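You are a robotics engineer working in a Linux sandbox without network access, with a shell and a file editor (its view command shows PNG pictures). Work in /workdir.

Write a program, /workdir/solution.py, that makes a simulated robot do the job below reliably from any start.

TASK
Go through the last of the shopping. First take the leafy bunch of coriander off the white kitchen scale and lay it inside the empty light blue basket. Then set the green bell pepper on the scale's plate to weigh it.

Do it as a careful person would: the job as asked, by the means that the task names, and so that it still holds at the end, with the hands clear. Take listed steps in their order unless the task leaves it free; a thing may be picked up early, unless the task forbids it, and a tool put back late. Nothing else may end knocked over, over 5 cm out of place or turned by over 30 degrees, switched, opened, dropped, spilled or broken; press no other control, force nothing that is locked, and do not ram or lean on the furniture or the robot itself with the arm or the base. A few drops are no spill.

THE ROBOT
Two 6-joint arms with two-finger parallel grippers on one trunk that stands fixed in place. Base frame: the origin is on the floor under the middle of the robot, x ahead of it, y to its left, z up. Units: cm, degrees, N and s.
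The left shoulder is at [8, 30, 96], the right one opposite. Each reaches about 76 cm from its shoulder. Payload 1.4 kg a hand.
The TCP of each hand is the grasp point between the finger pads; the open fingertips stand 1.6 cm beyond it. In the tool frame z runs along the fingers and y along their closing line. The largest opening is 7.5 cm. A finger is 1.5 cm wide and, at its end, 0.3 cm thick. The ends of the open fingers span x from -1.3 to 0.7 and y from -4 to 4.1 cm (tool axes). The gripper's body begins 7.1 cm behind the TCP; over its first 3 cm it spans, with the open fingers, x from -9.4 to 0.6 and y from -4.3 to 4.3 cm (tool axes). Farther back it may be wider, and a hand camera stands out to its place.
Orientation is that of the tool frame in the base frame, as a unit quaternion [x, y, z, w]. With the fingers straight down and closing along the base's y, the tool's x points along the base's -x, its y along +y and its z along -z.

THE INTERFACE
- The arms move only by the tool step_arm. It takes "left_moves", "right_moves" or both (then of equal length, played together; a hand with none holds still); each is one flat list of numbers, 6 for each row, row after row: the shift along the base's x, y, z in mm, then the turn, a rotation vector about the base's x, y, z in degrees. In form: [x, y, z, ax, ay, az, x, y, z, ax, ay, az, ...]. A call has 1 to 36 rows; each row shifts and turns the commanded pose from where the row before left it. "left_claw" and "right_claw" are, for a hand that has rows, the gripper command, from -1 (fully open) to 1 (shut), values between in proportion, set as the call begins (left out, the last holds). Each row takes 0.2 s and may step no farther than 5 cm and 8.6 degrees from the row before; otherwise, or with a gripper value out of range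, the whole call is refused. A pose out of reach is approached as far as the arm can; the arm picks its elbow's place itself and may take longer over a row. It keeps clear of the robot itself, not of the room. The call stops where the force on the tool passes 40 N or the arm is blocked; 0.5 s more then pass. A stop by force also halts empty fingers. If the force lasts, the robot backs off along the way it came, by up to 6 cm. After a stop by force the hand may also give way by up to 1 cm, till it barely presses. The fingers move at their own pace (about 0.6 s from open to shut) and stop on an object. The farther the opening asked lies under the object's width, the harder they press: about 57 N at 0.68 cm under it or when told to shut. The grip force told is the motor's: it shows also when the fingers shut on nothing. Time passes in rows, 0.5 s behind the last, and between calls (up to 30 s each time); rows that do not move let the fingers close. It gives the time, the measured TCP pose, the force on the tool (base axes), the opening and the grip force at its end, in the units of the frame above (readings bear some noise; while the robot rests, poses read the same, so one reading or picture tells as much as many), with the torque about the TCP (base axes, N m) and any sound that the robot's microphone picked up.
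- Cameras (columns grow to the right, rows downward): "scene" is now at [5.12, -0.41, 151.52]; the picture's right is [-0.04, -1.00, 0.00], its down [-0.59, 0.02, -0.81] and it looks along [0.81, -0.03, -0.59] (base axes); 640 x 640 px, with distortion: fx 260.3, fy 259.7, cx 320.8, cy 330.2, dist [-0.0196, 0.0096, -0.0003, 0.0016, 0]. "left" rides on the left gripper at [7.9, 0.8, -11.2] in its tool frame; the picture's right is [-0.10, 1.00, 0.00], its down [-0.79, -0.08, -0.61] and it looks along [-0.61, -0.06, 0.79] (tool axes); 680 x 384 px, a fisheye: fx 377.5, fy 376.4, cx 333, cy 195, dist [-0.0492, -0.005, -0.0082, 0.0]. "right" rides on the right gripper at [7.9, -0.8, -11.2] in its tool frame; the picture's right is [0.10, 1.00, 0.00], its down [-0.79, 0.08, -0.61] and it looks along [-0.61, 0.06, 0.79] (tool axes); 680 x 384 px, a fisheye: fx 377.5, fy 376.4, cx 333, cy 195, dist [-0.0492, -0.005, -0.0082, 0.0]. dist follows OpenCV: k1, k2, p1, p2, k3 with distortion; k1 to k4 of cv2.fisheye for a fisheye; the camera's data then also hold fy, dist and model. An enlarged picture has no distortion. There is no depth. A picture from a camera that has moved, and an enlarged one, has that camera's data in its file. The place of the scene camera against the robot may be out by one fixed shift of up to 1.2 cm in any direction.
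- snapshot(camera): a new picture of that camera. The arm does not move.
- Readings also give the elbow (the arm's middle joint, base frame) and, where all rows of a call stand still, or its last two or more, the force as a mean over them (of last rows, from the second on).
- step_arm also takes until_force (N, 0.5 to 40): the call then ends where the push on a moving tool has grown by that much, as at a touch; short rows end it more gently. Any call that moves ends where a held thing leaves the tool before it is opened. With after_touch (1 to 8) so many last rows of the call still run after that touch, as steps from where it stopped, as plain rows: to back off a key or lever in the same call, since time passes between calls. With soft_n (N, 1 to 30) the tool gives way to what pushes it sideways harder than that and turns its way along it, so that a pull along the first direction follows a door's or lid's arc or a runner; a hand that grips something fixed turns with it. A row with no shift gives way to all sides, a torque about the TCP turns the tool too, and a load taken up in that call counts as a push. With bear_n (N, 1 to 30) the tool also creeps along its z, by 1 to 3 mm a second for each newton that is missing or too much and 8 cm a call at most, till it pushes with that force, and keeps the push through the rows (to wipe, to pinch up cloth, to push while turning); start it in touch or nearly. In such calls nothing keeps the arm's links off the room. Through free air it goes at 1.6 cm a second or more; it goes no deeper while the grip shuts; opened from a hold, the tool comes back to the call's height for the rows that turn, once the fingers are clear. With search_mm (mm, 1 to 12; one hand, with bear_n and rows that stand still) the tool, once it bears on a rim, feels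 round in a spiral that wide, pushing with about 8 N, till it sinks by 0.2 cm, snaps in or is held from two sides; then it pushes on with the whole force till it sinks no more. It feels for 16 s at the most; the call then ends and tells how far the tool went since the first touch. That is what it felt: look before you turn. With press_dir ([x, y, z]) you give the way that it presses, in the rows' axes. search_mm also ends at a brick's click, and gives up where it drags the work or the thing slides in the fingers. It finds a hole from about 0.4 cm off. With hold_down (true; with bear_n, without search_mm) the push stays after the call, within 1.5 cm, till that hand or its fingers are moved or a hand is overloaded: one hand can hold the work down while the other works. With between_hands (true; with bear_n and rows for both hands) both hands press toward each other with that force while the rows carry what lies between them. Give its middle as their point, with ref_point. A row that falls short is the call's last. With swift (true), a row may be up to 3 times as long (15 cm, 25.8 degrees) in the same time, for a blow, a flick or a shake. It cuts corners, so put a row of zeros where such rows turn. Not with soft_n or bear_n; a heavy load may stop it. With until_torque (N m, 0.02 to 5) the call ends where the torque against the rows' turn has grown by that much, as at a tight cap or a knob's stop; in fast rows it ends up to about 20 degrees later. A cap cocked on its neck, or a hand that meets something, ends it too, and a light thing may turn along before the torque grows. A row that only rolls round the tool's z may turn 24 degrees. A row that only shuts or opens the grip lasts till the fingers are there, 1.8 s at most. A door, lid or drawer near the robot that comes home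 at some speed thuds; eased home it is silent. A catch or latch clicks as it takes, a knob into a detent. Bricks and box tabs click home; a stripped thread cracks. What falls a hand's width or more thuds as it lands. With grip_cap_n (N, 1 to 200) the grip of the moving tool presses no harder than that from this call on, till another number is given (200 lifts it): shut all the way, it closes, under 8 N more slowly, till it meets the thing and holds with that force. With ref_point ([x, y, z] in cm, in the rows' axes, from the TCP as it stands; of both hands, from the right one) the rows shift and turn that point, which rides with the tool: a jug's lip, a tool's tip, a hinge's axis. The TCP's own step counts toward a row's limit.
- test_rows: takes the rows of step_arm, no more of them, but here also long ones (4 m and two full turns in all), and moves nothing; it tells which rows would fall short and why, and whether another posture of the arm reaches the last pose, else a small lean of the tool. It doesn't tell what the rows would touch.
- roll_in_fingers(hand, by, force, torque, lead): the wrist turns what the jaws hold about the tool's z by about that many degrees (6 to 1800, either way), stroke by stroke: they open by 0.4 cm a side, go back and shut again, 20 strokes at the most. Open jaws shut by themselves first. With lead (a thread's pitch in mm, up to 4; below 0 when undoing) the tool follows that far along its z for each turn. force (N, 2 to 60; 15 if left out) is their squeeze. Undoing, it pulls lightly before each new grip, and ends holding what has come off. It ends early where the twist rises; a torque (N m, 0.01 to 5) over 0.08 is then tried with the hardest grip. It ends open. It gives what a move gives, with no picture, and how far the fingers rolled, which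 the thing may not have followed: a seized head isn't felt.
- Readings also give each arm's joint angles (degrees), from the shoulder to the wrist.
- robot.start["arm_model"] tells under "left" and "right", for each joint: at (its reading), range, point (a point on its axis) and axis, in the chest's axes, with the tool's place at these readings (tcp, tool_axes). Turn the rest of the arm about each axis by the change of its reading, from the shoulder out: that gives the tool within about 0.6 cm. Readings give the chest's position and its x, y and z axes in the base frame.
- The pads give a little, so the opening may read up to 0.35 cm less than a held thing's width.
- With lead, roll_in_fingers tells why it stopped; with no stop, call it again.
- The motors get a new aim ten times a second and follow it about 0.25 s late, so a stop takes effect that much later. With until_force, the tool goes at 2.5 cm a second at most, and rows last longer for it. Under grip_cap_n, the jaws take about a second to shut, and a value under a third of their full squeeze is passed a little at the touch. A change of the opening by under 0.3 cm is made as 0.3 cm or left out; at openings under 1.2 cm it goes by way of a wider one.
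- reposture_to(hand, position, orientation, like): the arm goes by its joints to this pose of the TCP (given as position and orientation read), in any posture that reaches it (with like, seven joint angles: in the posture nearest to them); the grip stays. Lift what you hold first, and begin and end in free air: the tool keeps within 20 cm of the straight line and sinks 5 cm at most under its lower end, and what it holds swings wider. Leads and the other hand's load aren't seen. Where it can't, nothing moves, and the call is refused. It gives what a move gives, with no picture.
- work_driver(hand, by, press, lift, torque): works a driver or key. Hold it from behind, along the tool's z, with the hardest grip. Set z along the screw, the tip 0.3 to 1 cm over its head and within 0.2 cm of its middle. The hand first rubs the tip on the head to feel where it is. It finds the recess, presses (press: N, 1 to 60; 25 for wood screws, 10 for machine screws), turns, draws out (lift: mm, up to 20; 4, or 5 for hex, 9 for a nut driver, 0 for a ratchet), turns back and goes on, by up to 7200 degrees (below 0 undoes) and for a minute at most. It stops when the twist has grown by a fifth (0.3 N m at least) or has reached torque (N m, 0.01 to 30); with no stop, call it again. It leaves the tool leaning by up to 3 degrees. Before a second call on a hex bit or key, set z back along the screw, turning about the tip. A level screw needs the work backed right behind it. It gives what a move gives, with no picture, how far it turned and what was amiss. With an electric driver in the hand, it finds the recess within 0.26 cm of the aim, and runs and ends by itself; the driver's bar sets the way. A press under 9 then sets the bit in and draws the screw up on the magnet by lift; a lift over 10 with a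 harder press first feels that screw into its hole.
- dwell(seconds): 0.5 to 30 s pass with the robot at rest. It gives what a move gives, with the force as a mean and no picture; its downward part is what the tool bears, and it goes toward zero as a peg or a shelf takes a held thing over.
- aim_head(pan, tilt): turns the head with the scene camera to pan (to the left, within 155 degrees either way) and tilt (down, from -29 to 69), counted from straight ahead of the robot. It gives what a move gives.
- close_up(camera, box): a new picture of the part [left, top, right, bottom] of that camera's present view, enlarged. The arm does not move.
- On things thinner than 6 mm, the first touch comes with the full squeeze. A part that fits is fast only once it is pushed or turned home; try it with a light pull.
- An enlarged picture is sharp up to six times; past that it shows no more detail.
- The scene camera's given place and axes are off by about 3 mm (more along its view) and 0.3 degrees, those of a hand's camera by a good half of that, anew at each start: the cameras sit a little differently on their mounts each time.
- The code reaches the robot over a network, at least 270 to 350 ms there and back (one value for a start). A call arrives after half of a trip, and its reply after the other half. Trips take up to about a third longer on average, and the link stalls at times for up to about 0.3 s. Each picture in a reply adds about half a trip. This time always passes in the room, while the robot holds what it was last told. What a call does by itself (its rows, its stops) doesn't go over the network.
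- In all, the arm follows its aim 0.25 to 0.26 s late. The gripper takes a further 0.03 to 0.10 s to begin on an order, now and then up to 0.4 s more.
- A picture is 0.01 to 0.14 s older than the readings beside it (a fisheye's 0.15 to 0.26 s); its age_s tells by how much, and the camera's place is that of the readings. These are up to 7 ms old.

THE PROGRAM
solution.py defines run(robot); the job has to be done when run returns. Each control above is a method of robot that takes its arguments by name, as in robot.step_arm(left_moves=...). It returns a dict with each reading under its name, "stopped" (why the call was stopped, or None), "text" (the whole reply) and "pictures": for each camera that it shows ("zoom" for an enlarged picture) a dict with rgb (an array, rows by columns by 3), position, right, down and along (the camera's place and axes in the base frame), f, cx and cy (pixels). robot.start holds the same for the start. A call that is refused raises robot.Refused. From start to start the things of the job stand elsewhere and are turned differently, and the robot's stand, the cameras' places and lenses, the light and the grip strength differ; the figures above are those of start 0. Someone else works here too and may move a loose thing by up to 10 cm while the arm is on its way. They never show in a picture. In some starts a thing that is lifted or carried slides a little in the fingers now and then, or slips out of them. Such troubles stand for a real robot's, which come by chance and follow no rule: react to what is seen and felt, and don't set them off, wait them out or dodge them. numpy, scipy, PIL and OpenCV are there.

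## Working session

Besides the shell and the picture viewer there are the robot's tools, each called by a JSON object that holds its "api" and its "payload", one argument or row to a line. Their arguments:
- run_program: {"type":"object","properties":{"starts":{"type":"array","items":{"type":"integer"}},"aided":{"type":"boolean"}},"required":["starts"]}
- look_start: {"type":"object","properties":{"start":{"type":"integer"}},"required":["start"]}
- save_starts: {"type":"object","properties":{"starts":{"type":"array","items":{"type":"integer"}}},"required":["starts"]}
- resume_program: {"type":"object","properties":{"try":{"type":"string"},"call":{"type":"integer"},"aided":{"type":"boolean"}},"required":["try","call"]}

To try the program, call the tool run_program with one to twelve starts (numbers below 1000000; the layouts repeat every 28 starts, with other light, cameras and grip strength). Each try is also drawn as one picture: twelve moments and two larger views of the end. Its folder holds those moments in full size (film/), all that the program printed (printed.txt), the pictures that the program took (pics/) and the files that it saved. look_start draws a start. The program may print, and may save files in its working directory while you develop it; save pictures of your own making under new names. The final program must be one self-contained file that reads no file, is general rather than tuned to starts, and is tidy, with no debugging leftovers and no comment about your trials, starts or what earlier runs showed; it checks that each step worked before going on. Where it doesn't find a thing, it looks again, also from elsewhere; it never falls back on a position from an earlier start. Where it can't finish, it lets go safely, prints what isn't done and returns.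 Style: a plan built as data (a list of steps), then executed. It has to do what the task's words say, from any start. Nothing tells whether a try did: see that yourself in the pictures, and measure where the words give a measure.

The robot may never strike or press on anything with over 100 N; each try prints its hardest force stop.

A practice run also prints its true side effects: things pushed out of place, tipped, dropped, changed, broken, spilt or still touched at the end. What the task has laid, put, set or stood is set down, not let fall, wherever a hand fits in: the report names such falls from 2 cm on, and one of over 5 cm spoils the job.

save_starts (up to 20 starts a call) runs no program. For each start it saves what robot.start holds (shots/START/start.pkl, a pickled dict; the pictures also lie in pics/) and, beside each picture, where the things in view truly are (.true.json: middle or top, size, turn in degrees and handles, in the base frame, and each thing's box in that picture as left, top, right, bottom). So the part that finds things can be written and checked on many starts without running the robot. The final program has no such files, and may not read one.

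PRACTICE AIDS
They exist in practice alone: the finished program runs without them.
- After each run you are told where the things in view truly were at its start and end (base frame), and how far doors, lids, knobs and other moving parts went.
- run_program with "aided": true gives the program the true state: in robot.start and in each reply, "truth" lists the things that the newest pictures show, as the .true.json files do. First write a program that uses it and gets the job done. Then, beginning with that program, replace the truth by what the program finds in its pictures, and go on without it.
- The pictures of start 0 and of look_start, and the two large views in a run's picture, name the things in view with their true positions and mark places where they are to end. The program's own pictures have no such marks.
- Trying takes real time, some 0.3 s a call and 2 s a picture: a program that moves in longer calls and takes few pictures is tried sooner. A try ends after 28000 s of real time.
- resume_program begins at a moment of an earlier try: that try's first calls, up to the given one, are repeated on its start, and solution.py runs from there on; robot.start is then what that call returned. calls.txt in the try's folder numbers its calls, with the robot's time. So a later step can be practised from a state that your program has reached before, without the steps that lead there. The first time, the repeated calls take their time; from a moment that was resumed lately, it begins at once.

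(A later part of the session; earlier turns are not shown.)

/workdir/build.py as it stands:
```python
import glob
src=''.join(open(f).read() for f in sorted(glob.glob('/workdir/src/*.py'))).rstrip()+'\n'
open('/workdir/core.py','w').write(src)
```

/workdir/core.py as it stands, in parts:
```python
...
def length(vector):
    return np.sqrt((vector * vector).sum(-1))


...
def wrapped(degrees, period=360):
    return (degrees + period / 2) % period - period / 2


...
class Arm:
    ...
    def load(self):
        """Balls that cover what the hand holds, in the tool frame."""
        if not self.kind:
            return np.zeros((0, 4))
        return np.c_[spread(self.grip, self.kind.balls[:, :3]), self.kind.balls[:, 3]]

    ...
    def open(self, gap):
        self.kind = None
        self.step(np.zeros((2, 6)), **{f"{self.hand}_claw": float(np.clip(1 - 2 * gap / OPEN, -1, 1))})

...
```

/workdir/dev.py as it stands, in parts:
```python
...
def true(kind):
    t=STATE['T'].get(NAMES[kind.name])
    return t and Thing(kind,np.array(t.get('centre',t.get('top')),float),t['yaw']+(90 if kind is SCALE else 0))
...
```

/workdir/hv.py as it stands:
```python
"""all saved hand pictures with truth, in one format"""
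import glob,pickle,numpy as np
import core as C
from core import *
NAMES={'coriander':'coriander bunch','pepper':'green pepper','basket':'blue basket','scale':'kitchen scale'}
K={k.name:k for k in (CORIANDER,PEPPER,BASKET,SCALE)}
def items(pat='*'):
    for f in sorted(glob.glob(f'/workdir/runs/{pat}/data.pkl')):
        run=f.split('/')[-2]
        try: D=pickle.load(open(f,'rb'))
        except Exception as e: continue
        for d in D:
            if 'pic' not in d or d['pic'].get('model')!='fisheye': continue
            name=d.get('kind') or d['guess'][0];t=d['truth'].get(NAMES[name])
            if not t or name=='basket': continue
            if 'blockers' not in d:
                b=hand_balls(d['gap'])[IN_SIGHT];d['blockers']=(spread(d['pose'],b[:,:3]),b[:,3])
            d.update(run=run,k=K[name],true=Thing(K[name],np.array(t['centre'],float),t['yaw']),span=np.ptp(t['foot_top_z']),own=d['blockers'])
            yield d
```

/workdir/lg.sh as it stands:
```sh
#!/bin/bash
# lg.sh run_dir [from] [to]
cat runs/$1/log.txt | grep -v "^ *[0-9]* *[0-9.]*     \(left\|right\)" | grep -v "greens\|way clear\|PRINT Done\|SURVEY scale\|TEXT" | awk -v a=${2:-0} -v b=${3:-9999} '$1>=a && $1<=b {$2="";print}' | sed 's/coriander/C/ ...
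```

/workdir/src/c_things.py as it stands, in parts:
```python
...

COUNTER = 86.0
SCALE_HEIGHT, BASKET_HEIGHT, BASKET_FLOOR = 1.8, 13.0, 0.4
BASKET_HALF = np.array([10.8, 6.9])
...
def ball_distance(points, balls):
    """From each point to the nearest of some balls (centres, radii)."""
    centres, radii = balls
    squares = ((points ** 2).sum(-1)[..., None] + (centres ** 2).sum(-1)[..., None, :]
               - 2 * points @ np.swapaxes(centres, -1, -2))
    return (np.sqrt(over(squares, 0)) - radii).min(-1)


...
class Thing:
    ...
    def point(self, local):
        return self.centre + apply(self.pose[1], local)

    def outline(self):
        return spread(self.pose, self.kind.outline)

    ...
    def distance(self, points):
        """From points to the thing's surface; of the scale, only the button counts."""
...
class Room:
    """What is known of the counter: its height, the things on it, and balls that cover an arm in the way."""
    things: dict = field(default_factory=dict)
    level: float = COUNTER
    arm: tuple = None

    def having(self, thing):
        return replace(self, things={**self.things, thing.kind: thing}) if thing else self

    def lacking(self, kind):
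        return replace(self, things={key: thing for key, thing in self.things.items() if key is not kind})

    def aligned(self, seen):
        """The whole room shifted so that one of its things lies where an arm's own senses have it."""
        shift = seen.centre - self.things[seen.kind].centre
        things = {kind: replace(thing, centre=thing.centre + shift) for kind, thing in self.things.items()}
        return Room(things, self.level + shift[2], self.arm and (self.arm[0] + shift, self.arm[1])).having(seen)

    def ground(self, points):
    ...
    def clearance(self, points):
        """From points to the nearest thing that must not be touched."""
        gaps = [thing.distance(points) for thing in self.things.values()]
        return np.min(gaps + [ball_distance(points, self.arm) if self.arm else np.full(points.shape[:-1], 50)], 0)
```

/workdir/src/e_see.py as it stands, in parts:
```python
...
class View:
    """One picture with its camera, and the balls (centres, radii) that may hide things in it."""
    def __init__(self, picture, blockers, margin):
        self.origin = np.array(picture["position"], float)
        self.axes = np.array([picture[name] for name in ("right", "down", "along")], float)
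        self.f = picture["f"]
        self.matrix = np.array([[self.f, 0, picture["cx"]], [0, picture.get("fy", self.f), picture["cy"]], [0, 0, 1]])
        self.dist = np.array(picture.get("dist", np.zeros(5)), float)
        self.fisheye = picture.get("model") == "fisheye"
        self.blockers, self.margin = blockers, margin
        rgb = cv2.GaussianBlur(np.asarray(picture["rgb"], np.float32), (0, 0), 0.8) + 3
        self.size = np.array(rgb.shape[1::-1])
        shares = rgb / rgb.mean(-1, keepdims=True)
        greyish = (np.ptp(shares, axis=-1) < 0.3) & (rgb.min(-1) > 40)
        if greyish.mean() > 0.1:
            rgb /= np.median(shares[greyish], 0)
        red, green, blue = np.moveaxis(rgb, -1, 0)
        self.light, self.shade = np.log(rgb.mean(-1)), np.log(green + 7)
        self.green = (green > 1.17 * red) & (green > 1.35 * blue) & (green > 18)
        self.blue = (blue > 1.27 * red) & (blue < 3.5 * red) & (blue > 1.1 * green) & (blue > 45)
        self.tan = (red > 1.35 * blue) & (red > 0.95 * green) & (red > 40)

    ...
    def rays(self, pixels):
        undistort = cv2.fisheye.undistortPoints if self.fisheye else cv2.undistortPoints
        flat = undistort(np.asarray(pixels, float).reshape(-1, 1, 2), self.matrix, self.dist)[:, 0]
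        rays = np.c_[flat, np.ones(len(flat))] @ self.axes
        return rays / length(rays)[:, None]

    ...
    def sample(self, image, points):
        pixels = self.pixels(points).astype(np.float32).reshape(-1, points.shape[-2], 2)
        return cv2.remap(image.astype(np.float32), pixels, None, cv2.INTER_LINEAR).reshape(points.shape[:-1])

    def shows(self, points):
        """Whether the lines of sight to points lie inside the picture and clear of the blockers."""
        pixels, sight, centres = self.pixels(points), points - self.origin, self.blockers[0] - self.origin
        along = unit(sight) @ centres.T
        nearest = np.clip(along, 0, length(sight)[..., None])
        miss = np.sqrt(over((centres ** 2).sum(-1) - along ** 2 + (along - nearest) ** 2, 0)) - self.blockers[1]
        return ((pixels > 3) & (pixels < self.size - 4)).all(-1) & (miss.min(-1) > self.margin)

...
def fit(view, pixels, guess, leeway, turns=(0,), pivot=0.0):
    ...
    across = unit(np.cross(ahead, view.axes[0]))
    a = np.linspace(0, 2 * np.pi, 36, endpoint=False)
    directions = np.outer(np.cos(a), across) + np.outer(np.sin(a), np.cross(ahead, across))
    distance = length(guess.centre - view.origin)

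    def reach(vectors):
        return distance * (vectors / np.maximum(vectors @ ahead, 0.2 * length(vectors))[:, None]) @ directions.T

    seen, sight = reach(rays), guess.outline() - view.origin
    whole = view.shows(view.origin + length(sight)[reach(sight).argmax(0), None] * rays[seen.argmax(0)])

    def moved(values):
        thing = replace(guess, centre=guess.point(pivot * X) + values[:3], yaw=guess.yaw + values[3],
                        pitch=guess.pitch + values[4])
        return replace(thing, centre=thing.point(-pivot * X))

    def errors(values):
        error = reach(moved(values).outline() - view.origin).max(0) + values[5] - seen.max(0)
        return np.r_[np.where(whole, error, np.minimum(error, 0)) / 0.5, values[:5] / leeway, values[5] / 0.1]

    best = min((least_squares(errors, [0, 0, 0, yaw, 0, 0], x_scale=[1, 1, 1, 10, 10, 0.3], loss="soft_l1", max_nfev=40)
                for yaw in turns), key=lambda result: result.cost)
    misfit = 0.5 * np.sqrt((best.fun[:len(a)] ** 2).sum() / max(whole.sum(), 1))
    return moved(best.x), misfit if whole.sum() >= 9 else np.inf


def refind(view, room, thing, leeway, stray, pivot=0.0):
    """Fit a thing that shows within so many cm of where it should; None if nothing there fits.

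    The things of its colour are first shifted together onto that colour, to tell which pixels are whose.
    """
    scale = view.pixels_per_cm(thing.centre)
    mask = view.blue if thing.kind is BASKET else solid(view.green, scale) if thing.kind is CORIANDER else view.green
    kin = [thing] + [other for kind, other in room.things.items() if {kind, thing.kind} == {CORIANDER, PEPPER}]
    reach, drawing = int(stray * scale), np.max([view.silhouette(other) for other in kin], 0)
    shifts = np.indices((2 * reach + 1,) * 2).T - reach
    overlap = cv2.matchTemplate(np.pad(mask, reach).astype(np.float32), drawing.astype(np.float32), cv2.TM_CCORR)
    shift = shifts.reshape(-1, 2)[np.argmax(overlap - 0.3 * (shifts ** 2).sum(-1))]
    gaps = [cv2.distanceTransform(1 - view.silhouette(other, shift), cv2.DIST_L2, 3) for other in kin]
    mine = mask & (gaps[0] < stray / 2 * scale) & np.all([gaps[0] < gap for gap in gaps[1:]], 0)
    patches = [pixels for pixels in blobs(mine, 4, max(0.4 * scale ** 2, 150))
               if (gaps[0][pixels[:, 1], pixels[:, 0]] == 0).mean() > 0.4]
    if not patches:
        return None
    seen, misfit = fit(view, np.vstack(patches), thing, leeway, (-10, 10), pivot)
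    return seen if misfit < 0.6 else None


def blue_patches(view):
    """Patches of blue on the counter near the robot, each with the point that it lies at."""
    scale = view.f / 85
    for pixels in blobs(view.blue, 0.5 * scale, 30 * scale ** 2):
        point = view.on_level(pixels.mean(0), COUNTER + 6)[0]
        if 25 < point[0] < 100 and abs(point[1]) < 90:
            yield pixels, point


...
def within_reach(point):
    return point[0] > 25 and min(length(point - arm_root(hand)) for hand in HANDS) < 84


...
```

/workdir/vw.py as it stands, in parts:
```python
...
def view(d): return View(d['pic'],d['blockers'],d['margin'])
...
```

```bash
cd /workdir && for r in 011_start12 011_start41 011_start37; do echo == $r; ./lg.sh $r | grep -v "SURVEY\|MEET None\| P \|settled" | sed -n '1,/touched/p' | tail -n +5; done; echo; ./lg.sh 011_start10 | grep -v "SURVEY\|MEET None\|settled"
```

```text
== 011_start12
24  peer left C [60.25 23.37 89.11] -85 ERR [0.25 -0.13 -0.39] 5.0 zs 3.7 m 0.08
29  held left C [61.05 22.62 91.07] -71 ERR [0.25 -0.58 -0.63] -0.4 zs 3.8 m 0.13 along -5.0
29  LAY 37.4 [-0.1 -0.31 -0.35 -19.93 -8.5]
29  MEET (array([52.38, 9.77, 109.5]), 0, array([0. , -40.84, 82.44, 3.99])) 13s
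33  held left C [57.43 10.52 109.5] 12 ERR [2.53 0.02 -1.8] 6.4 zs 6.0 m 0.11 along -5.1
36  peer right C [55. 10.4 112.58] 4 p-4 ERR [0.1 -0.1 1.18] -2.3 zs 6.0 m 0.20
38  peer right C [57.49 11.57 112.87] 28 p-2 ERR [2.59 1.07 1.47] 22.4 zs 6.0 m 0.15
41  peer right C [58.64 12.98 112.88] 30 p-2 ERR [3.74 2.48 1.48] 23.6 zs 6.1 m 0.31
49  held right C [59.04 15.07 106.09] 24 p-12 ERR [4.34 2.37 2.79] 14.5 zs 5.1 m 0.19 along 2.0
49  LAY 9.4 [0.58 0.47 -0.85 -155.69 7.03]
51  held right C [66.72 -4.85 105.31] 5 p-8 ERR [4.52 1.15 2.01] 15.4 zs 10.0 m 0.33 along 2.3
53  glance basket [63.15 -10.1 86.] -22 ERR [1.25 0.4 0.] -0.7 m 0.36
55  LOAD C [62.41 -5.81 104.33] -10 p-8 ERR [0.21 0.19 1.03] 0.1 zs 10.0 m 0.18 | read C [66.89 -5.74 104.51] 5 p-7 ERR [4.69 0.26 1.21] 14.5 zs 10.0
55  LAY 77.5 [0.46 0.35 -0.73 -143.99 4.63]
61  touched [71.76 -9.97 89.8]
== 011_start41
26  peer left C [60.19 11.79 88.72] 275 ERR [0.19 0.09 -0.78] 5.1 zs 3.7 m 0.09
31  held left C [60.5 11.26 91.31] -76 ERR [-0.4 0.06 -0.59] -3.3 zs 3.8 m 0.12 along -5.2
31  LAY 56.2 [-0.03 0.97 -0.46 -78.47 10.4]
31  MEET (array([53.66, 6.87, 110.38]), 0, array([0. , -44.92, 85.47, 3.96])) 9s
35  held left C [58.74 7.81 110.55] 12 p1 ERR [1.84 0.41 -1.45] 4.6 zs 5.6 m 0.12 along -5.1
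38  peer right C [57.91 7.65 110.6] 2 ERR [1.01 0.35 -1.4] -5.4 zs 5.6 m 0.18
40  peer right C [58.26 7.51 111.15] 4 p9 ERR [1.36 0.21 -0.85] -3.0 zs 5.6 m 0.42
43  peer right C [59.8 8.14 110.87] 20 p7 ERR [3. 0.84 -1.13] 12.8 zs 5.7 m 0.33
50  held right C [60.73 9.33 110.88] 21 p-1 ERR [3.93 2.03 0.08] 14.3 zs 5.0 m 0.40 along 2.8
50  LAY 9.3 [0.61 0.39 -0.89 -166.52 5.21]
52  held right C [68.05 -9.36 104.23] 14 p-11 ERR [3.95 0.94 0.13] 7.1 zs 12.4 m 0.51 along 2.9
54  glance basket [65.58 -14.63 86.] -12 ERR [1.58 -0.33 0.] -0.5 m 0.28
56  LOAD C [64.88 -10.63 104.59] 3 p-17 ERR [0.78 -0.33 0.49] -4.5 zs 12.5 m 0.24 | read C [67.9 -8.91 104.57] 12 p-9 ERR [3.8 1.39 0.47] 4.9 zs 12.5
56  LAY 113.5 [0.49 0.27 -0.77 -149.99 2.81]
60  touched [73.63 -11.8 91.31]
== 011_start37
22  peer left C [54.91 18.37 89.9] -91 ERR [-0.09 -0.63 0.4] -0.7 zs 3.7 m 0.13
28  held left C [55.1 18.19 93.23] -85 ERR [-0.1 -0.81 0.33] 0.8 zs 3.7 m 0.14 along -3.4
28  LAY 47.1 [0.05 0.61 -0.35 -72.78 9.84]
28  MEET (array([49.06, 6.85, 108.75]), 0, array([0. , -32.99, 76.47, 3.98])) 12s
33  held left C [53.11 7.28 108.08] 19 p9 ERR [0.61 0.48 0.08] 5.5 zs 5.5 m 0.20 along -4.0
36  peer right C [52.43 7. 108.02] 11 p3 ERR [-0.07 0.2 0.02] -2.6 zs 5.5 m 0.10
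38  peer right C [54.79 8.13 106.99] 40 p7 ERR [2.29 1.33 -1.01] 26.3 zs 5.5 m 0.20
41  peer right C [54.59 9.95 107.09] 40 p4 ERR [2.09 3.15 -0.91] 26.3 zs 5.5 m 0.32
50  held right C [54.79 11.42 102.66] 32 p-12 ERR [3.19 3.72 0.76] 18.6 zs 4.8 m 0.34 along 3.3
50  LAY 4.0 [0.34 0.21 -0.82 -157.66 0.45]
52  held right C [63.78 -2.83 106.4] 21 p-12 ERR [5.28 2.17 0.8] 29.2 zs 13.2 m 0.20 along 2.0
54  glance basket [58.52 -11.88 86.] -2 ERR [1.92 0.22 0.] 0.3 m 0.26
56  LOAD C [61.88 -4.91 105.02] -4 p-11 ERR [3.38 0.09 -0.58] 4.4 zs 13.2 m 0.27 | read C [64.39 -3.91 105.55] 21 p-12 ERR [5.89 1.09 -0.05] 29.4 zs 13.2
56  LAY 26.1 [0.46 0.33 -0.86 -143.87 2.85]
62  touched [64.99 -10.06 89.11]

12  GRIP left 180 [-0.6 -1.2 -6.62 0.72] 6s
16  glance None m 0.20
17  peer left C [50.76 29.05 89.57] -87 ERR [0.76 -0.25 0.07] 2.5 zs 3.7 m 0.14
19  peer left C [50.75 29.28 89.64] -87 ERR [0.75 -0.02 0.14] 2.9 zs 3.7 m 0.13
22  peer left C [50.69 29.37 89.68] -87 ERR [0.69 0.07 0.18] 3.1 zs 3.7 m 0.15
28  held left C [51.18 29.37 91.65] -90 p-34 ERR [0.78 0.07 -0.35] 2.1 zs 3.7 m 0.14 along 1.1
28  LAY 22.2 [-0.53 -0.59 -0.79 -34.7 -14.87]
28  MEET (array([47.18, 15.05, 110.41]), 180, array([0. , -13.06, 85.41, -2.5])) 10s
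32  held left C [48. 15.3 110.68] -162 p-4 ERR [-0.8 0. 1.18] -27.2 zs 4.6 m 0.19 along 0.8
35  peer right C [48.64 15.38 111.63] -131 p-3 ERR [-0.16 0.08 2.13] 4.4 zs 4.6 m 0.21
37  peer right C [49.9 16.01 109.83] -128 ERR [1.1 0.71 0.33] 6.9 zs 4.7 m 0.14
42  peer right C [49.82 16.25 109.89] -124 p10 ERR [1.02 0.95 0.39] 10.8 zs 4.7 m 0.28
47  PRINT Setback: the C is not in the right hand.
50  LAY 10.9 [-0.47 -0.63 -0.76 -36.47 -9.1]
53  held left C [53.92 -10.53 104.04] 70 p16 ERR [-0.58 -0.63 0.54] 19.1 zs 14.2 m 0.24 along 1.2
55  glance basket [52.55 -10.2 86.] 34 ERR [1.55 -0.1 0.] 1.6 m 0.21
57  LOAD C [56.01 -8.85 104.36] 69 p15 ERR [1.51 1.15 0.86] 18.1 zs 14.2 m 0.23 | read C [54.16 -10.56 104.22] 70 p16 ERR [-0.34 -0.56 0.72] 19.3 zs 14.2
57  LAY 11.1 [-0.45 -0.61 -0.76 -34.35 -9.88]
62  touched [49.87 -13.88 89.5]
65  peer left C [50.09 -14.62 89.53] 40 ERR [-0.11 -0.22 1.43] 1.1 zs 3.7 m 0.16
94  GRIP left 180 [30. -54.12 27.49 -0.8] 3s
98  glance P [73.35 46.54 88.6] 105 ERR [2.35 1.34 0.] -2.2 m 0.27
99  peer left P [71.72 44.46 89.85] 105 ERR [0.72 -0.74 1.25] -2.0 m 0.11
101  peer left P [72.04 44.82 89.59] 105 ERR [1.04 -0.38 0.99] -1.7 m 0.14
104  peer left P [71.93 44.89 89.45] 105 ERR [0.93 -0.31 0.85] -1.7 m 0.13
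109  held left P [71.07 45.56 91.37] 139 p1 ERR [0.37 0.16 1.17] 14.0 m 0.14 along -0.9
109  LAY 0.6 [0.01 0. 0.84 4.87 -1.2]
111  held left P [51.99 28.6 91.7] 168 p-1 ERR [0.69 -0.2 0.7] 13.6 m 0.15 along -1.1
113  glance scale [49.33 27.67 86.] 0 ERR [1.33 0.87 0.] 0.0 m 0.15
115  LOAD None m inf | read P [51.93 28.31 91.61] 168 p-1 ERR [0.63 -0.39 0.61] 13.6
115  LAY 0.5 [0.01 0. 0.84 4.64 -1.04]
121  touched [52.5 26.89 91.08]
124  peer left P [51.72 27.17 90.88] 167 ERR [0.82 -0.23 0.48] 9.1 m 0.11
```

```bash
cd /workdir && rm -f view/a.png && python3 vw.py 011_start12 36 38 41 011_start37 36 38 41 50 52 011_start10 28 35 37 42
```

```text
(no output)
```

View /workdir/view/a.png

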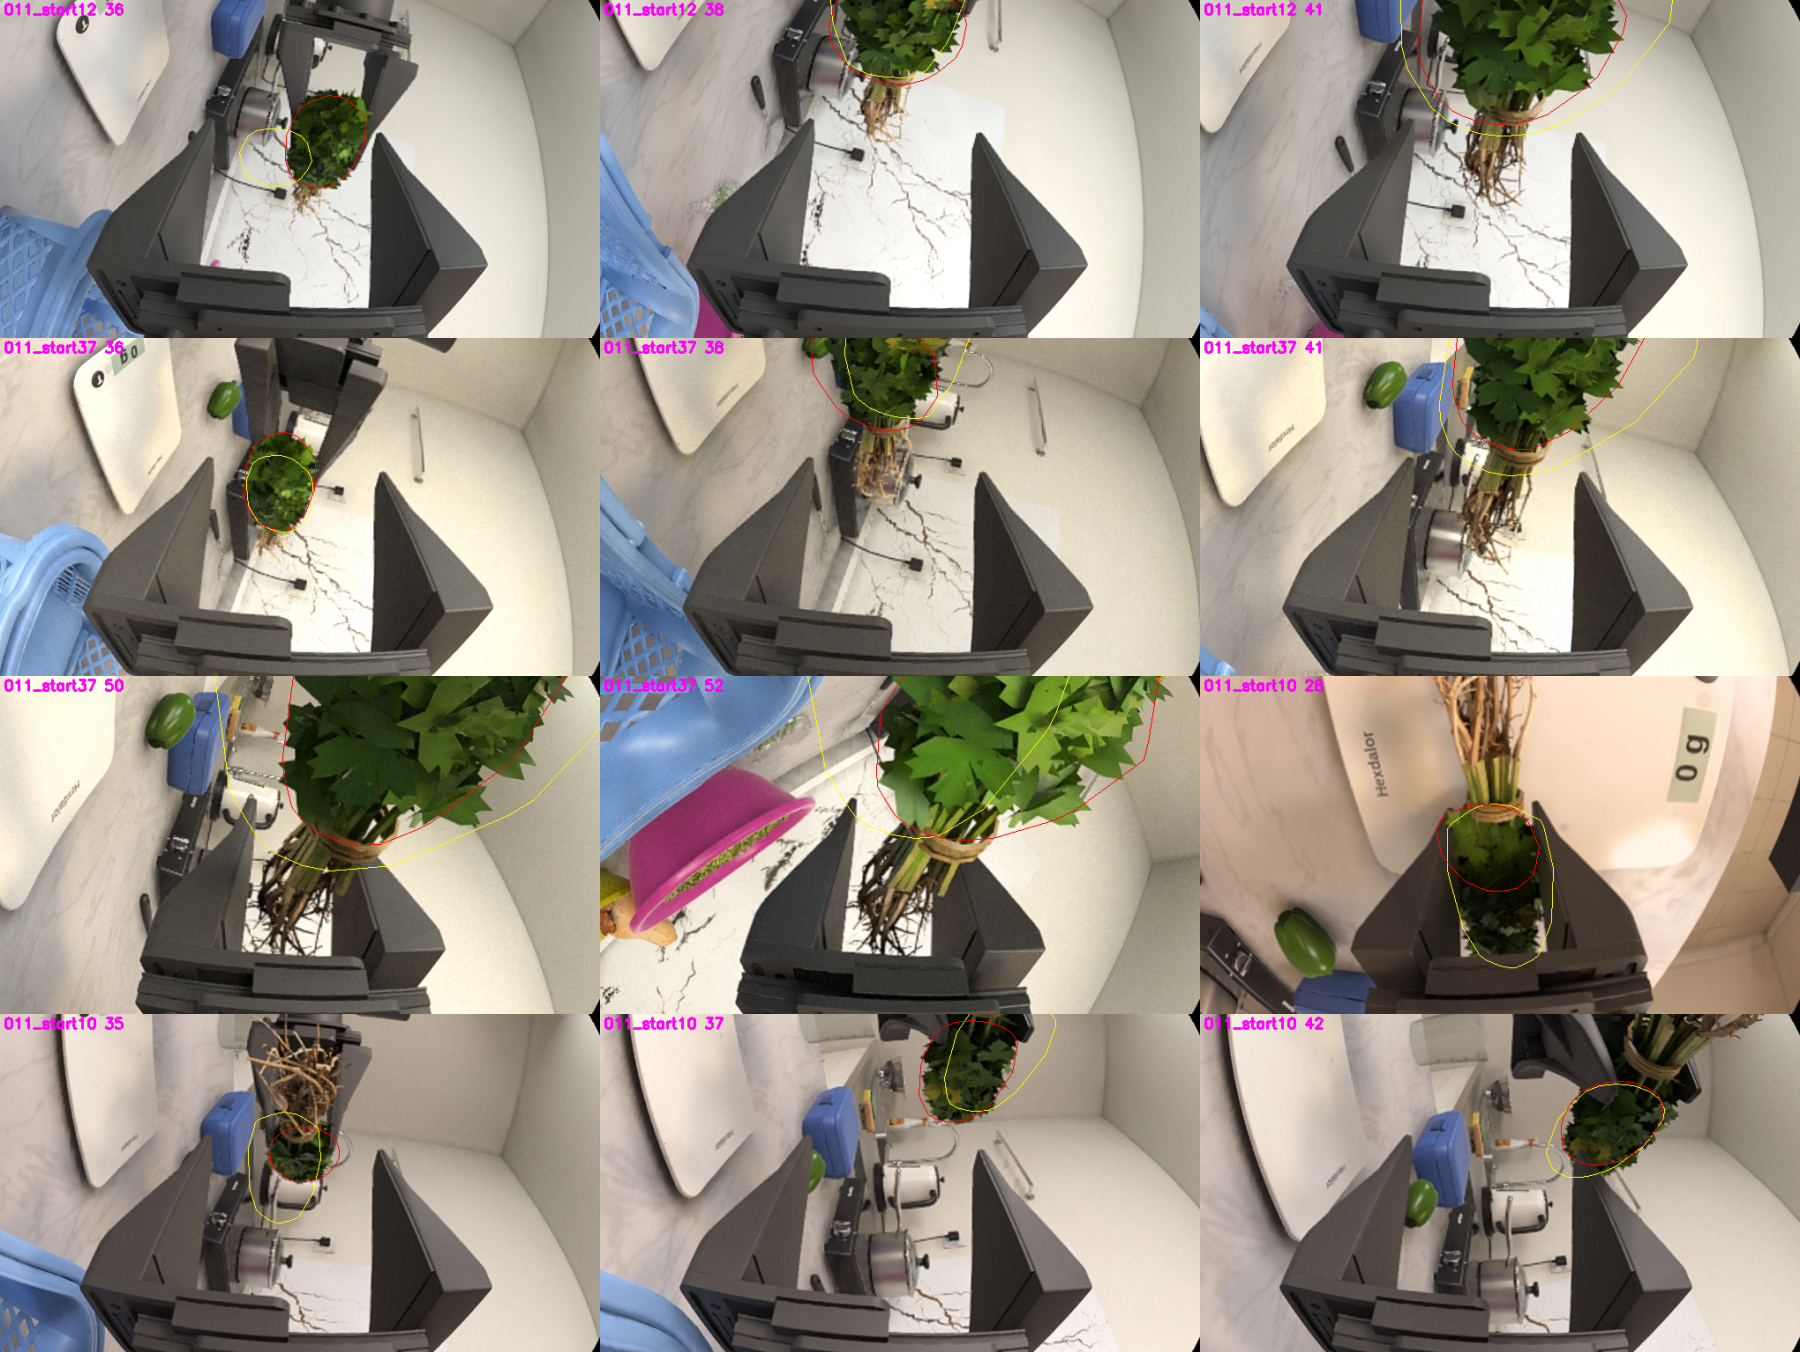

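```bash
cd /workdir && awk '$1>=94 && $1<=110' runs/011_start10/log.txt | grep -v "peer\|held\|greens" | cut -c1-140; python3 - <<'E'
import pickle,json,glob,collections
import numpy as np
for run in ('011_start10','011_start37'):
    D=pickle.load(open(f'/workdir/runs/{run}/data.pkl','rb'))
    print(run,[(d['n'],d['truth']['measuring jug']['centre'][:2]) for d in D if 'measuring jug' in d['truth']])
S=collections.defaultdict(list)
for i in range(28):
    for f in glob.glob(f'/workdir/shots/{i}/pics/*.true.json'):
        d=json.load(open(f));d=d if isinstance(d,list) else [v for v in d.values() if isinstance(v,list)][0]
        for t in d:
            c=t.get('centre',t.get('top'))
            if c[2]>86 and t['name']!='green bean': S[t['name']].append((c,t.get('size')))
for k,v in S.items():
    a=np.array([x[0] for x in v]);print(k,len(v),a.min(0),a.max(0),v[0][1])
E
```

```text
 94 227.8 SURVEY scale [49.   27.33 86.  ] 0 p0 ERR [1.   0.53 0.  ] 0.0
 94 227.8 SURVEY basket [ 50.86 -10.8   86.  ] 30 p-0 ERR [ 1.46 -0.2   0.  ] 1.2
 94 227.8 SURVEY pepper [73.34 46.58 88.6 ] 105 p0 ERR [2.34 1.38 0.  ] -1.9
 94 227.8 GRIP left 180 [ 30.   -54.12  27.49  -0.8 ] 3s
 95 233.8     left 2 {'left_claw': -1.0} -> [ 22.17  53.75 113.31] gap 7.5 F [0.8 1.6 0.7] 
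 95 233.8 way clearance 8.0 2s
 96 241.2     left 19  -> [64.66 53.91 94.3 ] gap 7.5 F [-9.9 -6.4 -2.3] 
 98 242.6 glance pepper [73.35 46.54 88.6 ] 105 p0 ERR [2.35 1.34 0.  ] -2.2 misfit 0.27
100 247.5     left 8  -> [67.57 44.79 93.  ] gap 7.5 F [ 0.5  1.6 -3.4] 
102 250.8     left 6  -> [69.76 44.97 92.09] gap 7.5 F [-8.6 -4.  -1.6] 
103 252.1     left 2  -> [69.93 44.36 92.61] gap 7.5 F [ 1.9  0.6 -0.1] 
103 252.1 settled [-0.02  0.02  0.11] 0.3 deg [ 18.51  59.5   42.64  30.72 -35.44  55.88]
105 255.1     left 5  -> [71.36 44.72 89.78] gap 7.5 F [-9.9 -1.7 -0.1] 
106 256.3     left 2  -> [71.45 44.27 89.76] gap 7.5 F [-13.6  -4.2  -0.5] 
106 256.3 settled [-0.12  0.03 -0.14] 0.4 deg [ 17.86  67.03  34.23  31.9  -34.73  55.51]
107 259.9     left 8 {'left_claw': 1.0, 'grip_cap_n': 25} -> [71.7  44.36 89.68] gap 4.99 F [3.9 1.8 1.6] 
108 261.8     left 5  -> [71.52 44.72 91.37] gap 4.99 F [-9.3 -3.6 -1.1] 
109 261.8 LAY 0.6 [ 0.01  0.    0.84  4.87 -1.2 ]
109 261.8 MEET None 0s
109 261.8 way clearance 6.6 2s
110 268.4     left 16  -> [52.95 28.04 91.74] gap 4.99 F [ 6.8 -1.1 -1.7] 
011_start10 [(17, [48.0, 72.0]), (19, [48.0, 72.0]), (22, [48.0, 72.0]), (28, [48.0, 72.0]), (99, [51.1, 74.1]), (101, [51.1, 74.1]), (104, [51.1, 74.1]), (109, [51.1, 74.1])]
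011_start37 [(19, [53.0, 67.0]), (22, [53.0, 67.0]), (28, [53.0, 67.0]), (50, [53.0, 67.0]), (52, [53.0, 67.0]), (54, [53.0, 67.0]), (56, [53.0, 67.0]), (99, [53.3, 67.2]), (101, [53.3, 67.2]), (104, [53.3, 67.2]), (109, [53.3, 67.2])]
coriander bunch 81 [ 44.1 -10.4  89.5] [60.  29.3 89.5] [19.2, 4.1, 3.4]
green pepper 81 [43.6 12.8 88.6] [77.6 52.5 88.6] [9.1, 5.5, 5.4]
kitchen scale pan 81 [ 43.9 -12.9  87.8] [59.8 26.8 87.8] [14.6, 14.0]
kitchen scale tare button 78 [ 38.1 -18.4  87.9] [49.4 21.3 87.9] None
right basket handle 81 [ 34.2 -54.   98.6] [74.2  4.4 98.6] None
blue basket 120 [ 44.  -52.1  86.4] [65.3 -5.2 92.5] [28.8, 21.0, 13.0]
kitchen scale 78 [ 46.7 -12.9  86.9] [58.  26.8 86.9] [17.0, 22.0, 1.8]
left basket handle 81 [ 34.8 -56.6  98.6] [73.3 -7.5 98.6] None
measuring jug 57 [48.  62.  93.2] [58.  72.  93.2] [17.3, 12.0, 14.5]
freezer box lid 6 [76.7 54.  92.7] [76.7 54.  92.7] None
freezer box 6 [77.  54.  88.1] [77.  54.  88.1] [21.0, 13.8, 4.3]
```

View /workdir/runs/011_start10/film.png

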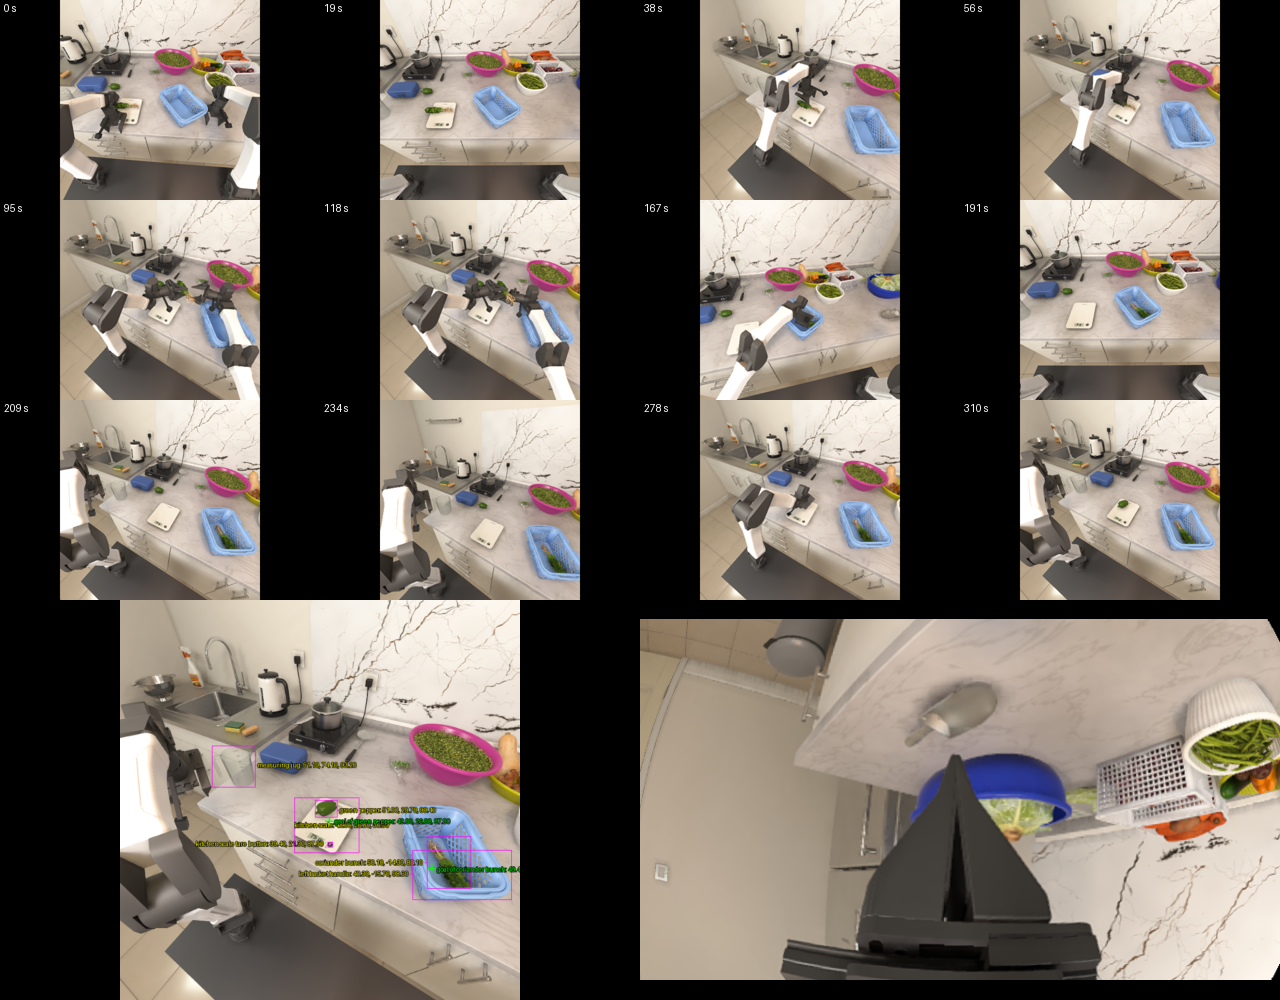

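```bash
cd /workdir && cat > ed.py <<'E'
def sub(f,a,b):
    f='/workdir/src/'+f if '/' not in f else f
    s=open(f).read();assert s.count(a)==1,(f,a,s.count(a));open(f,'w').write(s.replace(a,b))
def between(f,a,b,new):
    f='/workdir/src/'+f
    s=open(f).read();i=s.index(a);j=s.index(b,i) if b else len(s);open(f,'w').write(s[:i]+new+s[j:])
E
python3 - <<'E'
from ed import *
f='c_things.py'
sub(f,'COUNTER = 86.0\n','COUNTER, COUNTER_FRONT = 86.0, 25.0\nCLUTTER_HEIGHT, CLUTTER_GAP = 15.0, 8.0     # other things may stand this high, from this far beside the job\'s things\n')
sub(f,'''    arm: tuple = None

''','''    arm: tuple = None
    span: tuple = (-30.0, 30.0)     # the stretch of y that the things take up

''')
sub(f,'''        return replace(self, things={**self.things, thing.kind: thing}) if thing else self
''','''        if not thing:
            return self
        sides = np.r_[self.span, thing.outline()[:, 1]]
        return replace(self, things={**self.things, thing.kind: thing}, span=(sides.min(), sides.max()))
''')
sub(f,'''        return Room(things, self.level + shift[2], self.arm and (self.arm[0] + shift, self.arm[1])).having(seen)
''','''        arm = self.arm and (self.arm[0] + shift, self.arm[1])
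        return Room(things, self.level + shift[2], arm, self.span + shift[1]).having(seen)
''')
sub(f,'''        gaps = [thing.distance(points) for thing in self.things.values()]
        return np.min(gaps + [ball_distance(points, self.arm) if self.arm else np.full(points.shape[:-1], 50)], 0)
''','''        x, y, z = np.moveaxis(points, -1, 0)
        beside = np.minimum(y - self.span[0], self.span[1] - y) + CLUTTER_GAP
        gaps = [np.max([beside, z - self.level - CLUTTER_HEIGHT, COUNTER_FRONT - x], 0)]
        gaps += [thing.distance(points) for thing in self.things.values()]
        return np.min(gaps + ([ball_distance(points, self.arm)] if self.arm else []), 0)
''')
f='e_see.py'
sub(f,'return point[0] > 25 and','return point[0] > COUNTER_FRONT and')
sub(f,'if 25 < point[0] < 100','if COUNTER_FRONT < point[0] < 100')
sub(f,'''        self.tan =''','''        self.dark = (green < 22) & ~self.green
        self.tan =''')
between(f,'    seen, sight = reach(rays)','def refind','''    seen, sight = reach(rays), guess.outline() - view.origin
    edge = view.origin + length(sight)[reach(sight).argmax(0), None] * rays[seen.argmax(0)]
    whole = view.shows(edge) & (view.sample(view.dark, edge + 0.7 * directions) < 0.5)

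    def moved(values):
        thing = replace(guess, centre=guess.point(pivot * X) + values[:3], yaw=guess.yaw + values[3],
                        pitch=guess.pitch + values[4])
        return replace(thing, centre=thing.point(-pivot * X))

    def misses(values):
        miss = reach(moved(values).outline() - view.origin).max(0) + values[5] - seen.max(0)
        return np.where(whole, miss, np.minimum(miss, 0))

    def errors(values):
        miss = misses(values) / 0.5
        return np.r_[miss / (1 + miss ** 2) ** 0.25, values[:5] / leeway, values[5] / 0.1]

    best = min((least_squares(errors, [0, 0, 0, yaw, 0, 0], x_scale=[1, 1, 1, 10, 10, 0.3], max_nfev=40)
                for yaw in turns), key=lambda result: result.cost).x
    return moved(best), np.sqrt((misses(best) ** 2).sum() / whole.sum()) if whole.sum() >= 9 else np.inf


''')
E
python3 build.py; cat > t9.py <<'E'
"""replay chains of looks"""
from hv import *
import sys
from vw import thing
np.set_printoptions(precision=1,suppress=True,linewidth=200)
M={};f0=C.fit
def f(*a,**k): r=f0(*a,**k);M['m']=r[1];return r
C.fit=f
prev=None;line=''
for d in items(sys.argv[1]):
    k=d['k'];t=d['true'];v=View(d['pic'],d['own'],0.3);M['m']=-1;g=thing(d['guess']);lw=np.array(d['leeway'],float)
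    if len(sys.argv)>2 and k.name[0]!=sys.argv[2]: continue
    later=lw[0]<1
    if later and prev: g=prev
    else: print(line);line='%s %d %s'%(d['run'].replace('_start',':'),d['n'],'H' if d['pivot'] else 'A' if g.centre[2]>100 else 'T')
    if not d['pivot'] and g.centre[2]>100: lw[3:]*=float(sys.argv[3]) if len(sys.argv)>3 else 1
    s=C.refind(v,Room({x.kind:x for x in map(thing,d['things'])}),g,lw,4,d['pivot']);prev=s
    line+=' | %.2f '%M['m']+(str(s.centre-t.centre).replace('[ ','[')+' y%.0f p%.0f'%(wrapped(s.yaw-t.yaw),s.pitch) if s else 'None')
    if d['pivot']: line+=' (guess %s y%.0f p%.0f, true p%.0f)'%(g.centre-t.centre,wrapped(g.yaw-t.yaw),g.pitch,np.degrees(np.arcsin(np.clip((d['span']-3.6)/16.5,0,1))))
print(line)
E
export OMP_NUM_THREADS=1 OPENBLAS_NUM_THREADS=1; python3 t9.py '01[01]*' c 0.5 | sed 's/  */ /g'
```

```text
010:2 17 T | 0.13 [0.5 0.5 -0.3] y5 p-0
010:2 19 T | 0.12 [0.4 0.1 -0.2] y4 p-0
010:2 22 T | 0.08 [0.6 -0. -0.2] y4 p-0
010:2 27 H | 0.12 [0.4 -0.2 -0.3] y1 p-0 (guess [ 0.1 -0.2 -0.4] y-1 p-0, true p0)
010:2 32 H | 0.14 [0.6 -0.1 -0.6] y2 p-4 (guess [ 0.4 -0.2 -0.6] y0 p-4, true p10)
010:2 35 A | 0.26 [0.5 0.2 -0.7] y2 p-0
010:2 37 A | 0.16 [0.8 0.2 -0.8] y5 p3
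010:2 40 A | 1.14 None
010:2 49 H | 0.74 None (guess [2.4 1.4 0.2] y0 p-15, true p20)
010:2 51 H | 0.37 [2.9 -2.3 -0.7] y6 p1 (guess [ 2.9 -2.5 -1.1] y10 p-3, true p12)
010:2 62 T | 0.81 None
010:23 19 T | 0.19 [-0.4 -0.8 -0.1] y0 p0
010:23 21 T | 0.19 [-0.8 0.1 -0.1] y-4 p0
010:23 24 T | 0.29 [-0.3 -0.9 -0.9] y-6 p-0
010:23 31 H | 0.19 [0.5 0.1 -0.2] y1 p0 (guess [ 0.3 -0.4 -1.1] y-1 p-0, true p0)
010:23 33 H | 0.17 [0.8 -0.1 -0.5] y-0 p20 (guess [ 0.7 0.2 -0.4] y-2 p20, true p22)
010:23 44 T | 0.08 [0.7 0.3 -0.4] y-3 p-0
010:5 17 T | 0.13 [0.1 -0.6 -0.1] y-1 p0
010:5 19 T | 0.17 [-0.2 0.5 -0.1] y-5 p-0
010:5 22 T | 0.14 [0.2 0.1 -0. ] y-1 p-0
010:5 27 H | 0.12 [0.2 -0.1 0.3] y-10 p-2 (guess [-1. 0.5 -0.1] y-14 p-0, true p0)
010:5 29 H | 0.11 [0.1 0.1 -0.3] y-8 p2 (guess [-0.7 0.6 -0.2] y-10 p3, true p9)
010:5 42 T | 0.26 [0.1 -0.2 -0.9] y-5 p-0
011:1 17 T | 0.28 [-0.1 1. 2.1] y-1 p0 | 0.13 [-0.3 1.3 2.3] y-1 p0 | 0.24 [-0.4 0.7 2.1] y-1 p0
011:1 29 H | 0.10 [0.3 0.4 2.1] y-4 p0 (guess [-0.5 0. 2.6] y-6 p0, true p0)
011:1 31 H | 0.10 [-0.4 -0.7 1.6] y-2 p10 (guess [-0.1 -0.1 1.7] y-5 p9, true p21)
011:1 43 T | 0.21 [-0.2 -0.3 1. ] y3 p0
011:10 17 T | 0.15 [0.8 -0.2 0. ] y3 p0 | 0.14 [0.8 0. 0.1] y3 p0 | 0.15 [0.7 0.1 0.1] y3 p0
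011:10 28 H | 0.93 None (guess [0.2 0. 0.2] y5 p-0, true p0)
011:10 32 H | 0.21 [-0.8 0. 1.2] y-28 p-4 (guess [-0.5 -0.4 0.7] y-34 p-2, true p3)
011:10 35 A | 1.30 None
011:10 37 A | 0.33 [0.7 0.8 0.6] y5 p-3 | 0.66 None
011:10 53 H | 0.25 [-0.6 -0.5 0.6] y19 p15 (guess [-0.3 -0.3 0.7] y20 p15, true p40)
011:10 65 T | 0.17 [-0.1 -0.2 1.4] y2 p0
011:12 19 T | 0.15 [0.1 0.3 -0.4] y6 p-0 | 0.13 [-0. -0. -0.3] y5 p-0 | 0.09 [0.2 -0.1 -0.4] y5 p-0
011:12 29 H | 0.13 [0.2 -0.5 -0.6] y-0 p0 (guess [ 0.3 0.3 -0.6] y1 p0, true p1)
011:12 33 H | 0.11 [2.5 0. -1.9] y6 p1 (guess [ 2.4 0. -2.1] y5 p1, true p8)
011:12 36 A | 0.31 [0.1 0.1 0.7] y-0 p-1 | 1.42 None
011:12 41 A | 0.85 None
011:12 49 H | 0.19 [4.4 2.3 2.8] y14 p-12 (guess [3.8 0.5 3.6] y15 p-5, true p5)
011:12 51 H | 0.34 [4.5 1.1 2. ] y15 p-7 (guess [5.2 0.7 0.8] y14 p-7, true p23)
011:12 64 T | 0.24 [2.4 0.9 0.8] y7 p-0
011:37 17 T | 0.12 [0.1 -0.5 0.2] y-0 p0 | 0.13 [0. -0.4 0.3] y-0 p0 | 0.13 [-0.1 -0.6 0.4] y-1 p0
011:37 28 H | 0.14 [-0.1 -0.8 0.3] y1 p-0 (guess [-0.3 -0.6 0.3] y-3 p0, true p0)
011:37 33 H | 0.18 [0.5 0.7 0.1] y6 p6 (guess [-0.1 0.8 0.4] y6 p2, true p7)
011:37 36 A | 0.13 [-0.6 -0. 0.1] y0 p3 | 1.84 None
011:37 41 A | 0.66 None
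011:37 50 H | 0.42 [2.7 3.3 0.5] y15 p-10 (guess [ 3. 1.9 -0.6] y21 p-9, true p4)
011:37 52 H | 0.22 [5.3 2.1 0.9] y28 p-12 (guess [ 4.8 0.6 -0.2] y22 p-21, true p36)
011:37 65 T | 0.62 None
011:41 19 T | 0.14 [0.1 0.4 -0.7] y4 p-0 | 0.09 [0. 0.2 -0.7] y5 p-0 | 0.09 [0.2 0.2 -0.7] y5 p-0
011:41 31 H | 0.12 [-0.4 0.1 -0.6] y-3 p-0 (guess [-0. 0.8 -1. ] y-1 p0, true p1)
011:41 35 H | 0.12 [1.8 0.4 -1.5] y5 p1 (guess [ 1.9 0.4 -1.7] y5 p2, true p7)
011:41 38 A | 0.24 [0.3 0.4 -1.4] y-2 p0 | 0.77 None
011:41 43 A | 1.77 None
011:41 50 H | 0.43 [4. 1.9 -0.1] y13 p0 (guess [3.2 0.9 0.4] y11 p6, true p5)
011:41 52 H | 0.52 [3.9 0.9 0.2] y7 p-11 (guess [3.8 1.5 0.4] y5 p-9, true p32)
011:41 63 T | 1.46 None
011:6 19 T | 0.12 [0.1 0.3 0.7] y1 p0 | 0.23 [-0.1 1.1 0.8] y-1 p0 | 0.31 [-0.1 1. 0.7] y-3 p0
011:6 30 H | 0.23 [-0.4 -0.7 1.2] y-3 p-2 (guess [-0.1 0.9 0.8] y-4 p1, true p4)
011:6 32 H | 0.11 [0. -0.6 0.5] y-2 p14 (guess [-1. -0.2 0.5] y-4 p13, true p25)
011:6 43 T | 0.14 [-0. -0.6 0.7] y-2 p-0
```

```bash
cd /workdir && python3 - <<'E'
from ed import *
between('e_see.py','    seen, sight = reach(rays)','    def moved','''    seen, corners = reach(rays), guess.outline()
    corners = corners[reach(corners - view.origin).argmax(0)]
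    edge = view.origin + length(corners - view.origin)[:, None] * rays[seen.argmax(0)]
    whole = view.shows(edge) & view.shows(corners) & (view.sample(view.dark, edge + 0.7 * directions) < 0.5)

''')
E
python3 build.py; sed -i "s/later=lw\[0\]<1/later=lw[0]<1 or d['n'] in {'010_start2':(19,22,37,40),'010_start23':(21,24),'010_start5':(19,22)}.get(d['run'],())/" t9.py; export OMP_NUM_THREADS=1 OPENBLAS_NUM_THREADS=1; python3 t9.py '01[01]*' c 0.5 | sed 's/  */ /g;s/ (guess.*//' | grep -v "^011:\(12\|37\|41\) [456]. H"
```

```text
010:2 17 T | 0.13 [0.5 0.5 -0.3] y5 p-0 | 0.12 [0.4 0.2 -0.2] y4 p-0 | 0.08 [0.6 -0. -0.2] y4 p-0
010:2 27 H | 0.12 [0.4 -0.2 -0.3] y1 p-0
010:2 32 H | 0.14 [0.6 -0.1 -0.6] y2 p-4
010:2 35 A | 0.27 [0.5 0.2 -0.7] y2 p-0 | 0.14 [0.5 0. -0.8] y2 p0 | 0.11 [0.5 0.3 -0.7] y2 p0
010:2 49 H | 0.12 [2.2 0.2 0.2] y4 p-14
010:2 51 H | 0.13 [2.4 -1.8 -0.6] y9 p-2
010:2 62 T | 0.32 [-0. -0.4 -0.3] y3 p0
010:23 19 T | 0.19 [-0.4 -0.8 -0.1] y0 p0 | 0.09 [-0.5 -0.5 -0. ] y-1 p0 | 0.22 [-0.4 -1.8 -0.7] y-4 p-0
010:23 31 H | 0.19 [0.5 0.1 -0.2] y1 p0
010:23 33 H | 0.17 [0.8 -0.1 -0.5] y-0 p20
010:23 44 T | 0.07 [0.6 0.2 -0.4] y-2 p-0
010:5 17 T | 0.13 [0.1 -0.6 -0.1] y-1 p0 | 0.08 [-0. -0.3 0. ] y-2 p0 | 0.13 [0.1 -0.3 0.1] y-1 p0
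010:5 27 H | 0.13 [0.1 -0.1 0.3] y-10 p-2
010:5 29 H | 0.11 [0.1 0. -0.3] y-8 p2
010:5 42 T | 0.26 [0.1 -0.2 -0.9] y-5 p-0
011:1 17 T | 0.28 [-0.1 1. 2.1] y-1 p0 | 0.13 [-0.3 1.2 2.3] y-1 p0 | 0.24 [-0.4 0.7 2.1] y-1 p0
011:1 29 H | 0.10 [0.3 0.4 2.1] y-5 p0
011:1 31 H | 0.10 [-0.4 -0.7 1.7] y-3 p10
011:1 43 T | 0.21 [-0.2 -0.3 1. ] y3 p0
011:10 17 T | 0.15 [0.8 -0.2 0. ] y3 p0 | 0.14 [0.8 0. 0.1] y3 p0 | 0.15 [0.7 0.1 0.1] y3 p0
011:10 28 H | inf None
011:10 32 H | 0.23 [-1. 0.1 1.2] y-28 p-5
011:10 35 A | 1.12 None
011:10 37 A | 0.15 [0.1 0.2 1. ] y4 p-4 | 0.37 [-0.2 0.2 1.5] y4 p-4
011:10 53 H | 0.14 [-0.7 -0.1 0.6] y19 p15
011:10 65 T | 0.17 [-0.1 -0.2 1.4] y2 p0
011:12 19 T | 0.15 [0.1 0.3 -0.4] y6 p-0 | 0.12 [-0. 0. -0.3] y5 p-0 | 0.09 [0.2 -0.1 -0.4] y5 p-0
011:12 29 H | 0.13 [0.2 -0.5 -0.6] y-0 p0
011:12 33 H | 0.11 [2.4 0. -2. ] y6 p1
011:12 36 A | 0.38 [-0.1 -0.1 0.6] y0 p-0 | inf None
011:12 41 A | inf None
011:12 64 T | 0.24 [2.4 0.9 0.8] y7 p-0
011:37 17 T | 0.12 [0.1 -0.5 0.2] y-0 p0 | 0.13 [0. -0.4 0.3] y-0 p0 | 0.13 [-0.1 -0.6 0.4] y-1 p0
011:37 28 H | 0.14 [-0.1 -0.8 0.4] y1 p-0
011:37 33 H | 0.15 [0.5 0.7 0.2] y6 p6
011:37 36 A | 0.15 [-0.6 -0. 0.2] y0 p2 | 0.15 [-0.2 -0.6 -0.7] y0 p2 | 0.15 [-0.5 -0.3 -0.6] y0 p2
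011:37 65 T | 0.30 [2.4 0.6 -0.9] y13 p-0
011:41 19 T | 0.14 [0.1 0.4 -0.7] y4 p-0 | 0.09 [0. 0.3 -0.7] y5 p-0 | 0.09 [0.2 0.2 -0.7] y5 p-0
011:41 31 H | 0.12 [-0.4 0.1 -0.6] y-3 p-0
011:41 35 H | 0.12 [1.8 0.4 -1.5] y5 p1
011:41 38 A | 0.24 [0.3 0.4 -1.4] y-2 p0 | inf None
011:41 43 A | inf None
011:41 63 T | 1.46 None
011:6 19 T | 0.12 [0.1 0.3 0.7] y1 p0 | 0.11 [0.2 0.5 0.8] y1 p0 | 0.30 [-0.1 0.6 0.7] y-1 p0
011:6 30 H | 0.23 [-0.4 -0.7 1.2] y-3 p-2
011:6 32 H | 0.11 [0. -0.6 0.5] y-2 p14
011:6 43 T | 0.11 [-0.2 -0.6 0.7] y-2 p-0
```

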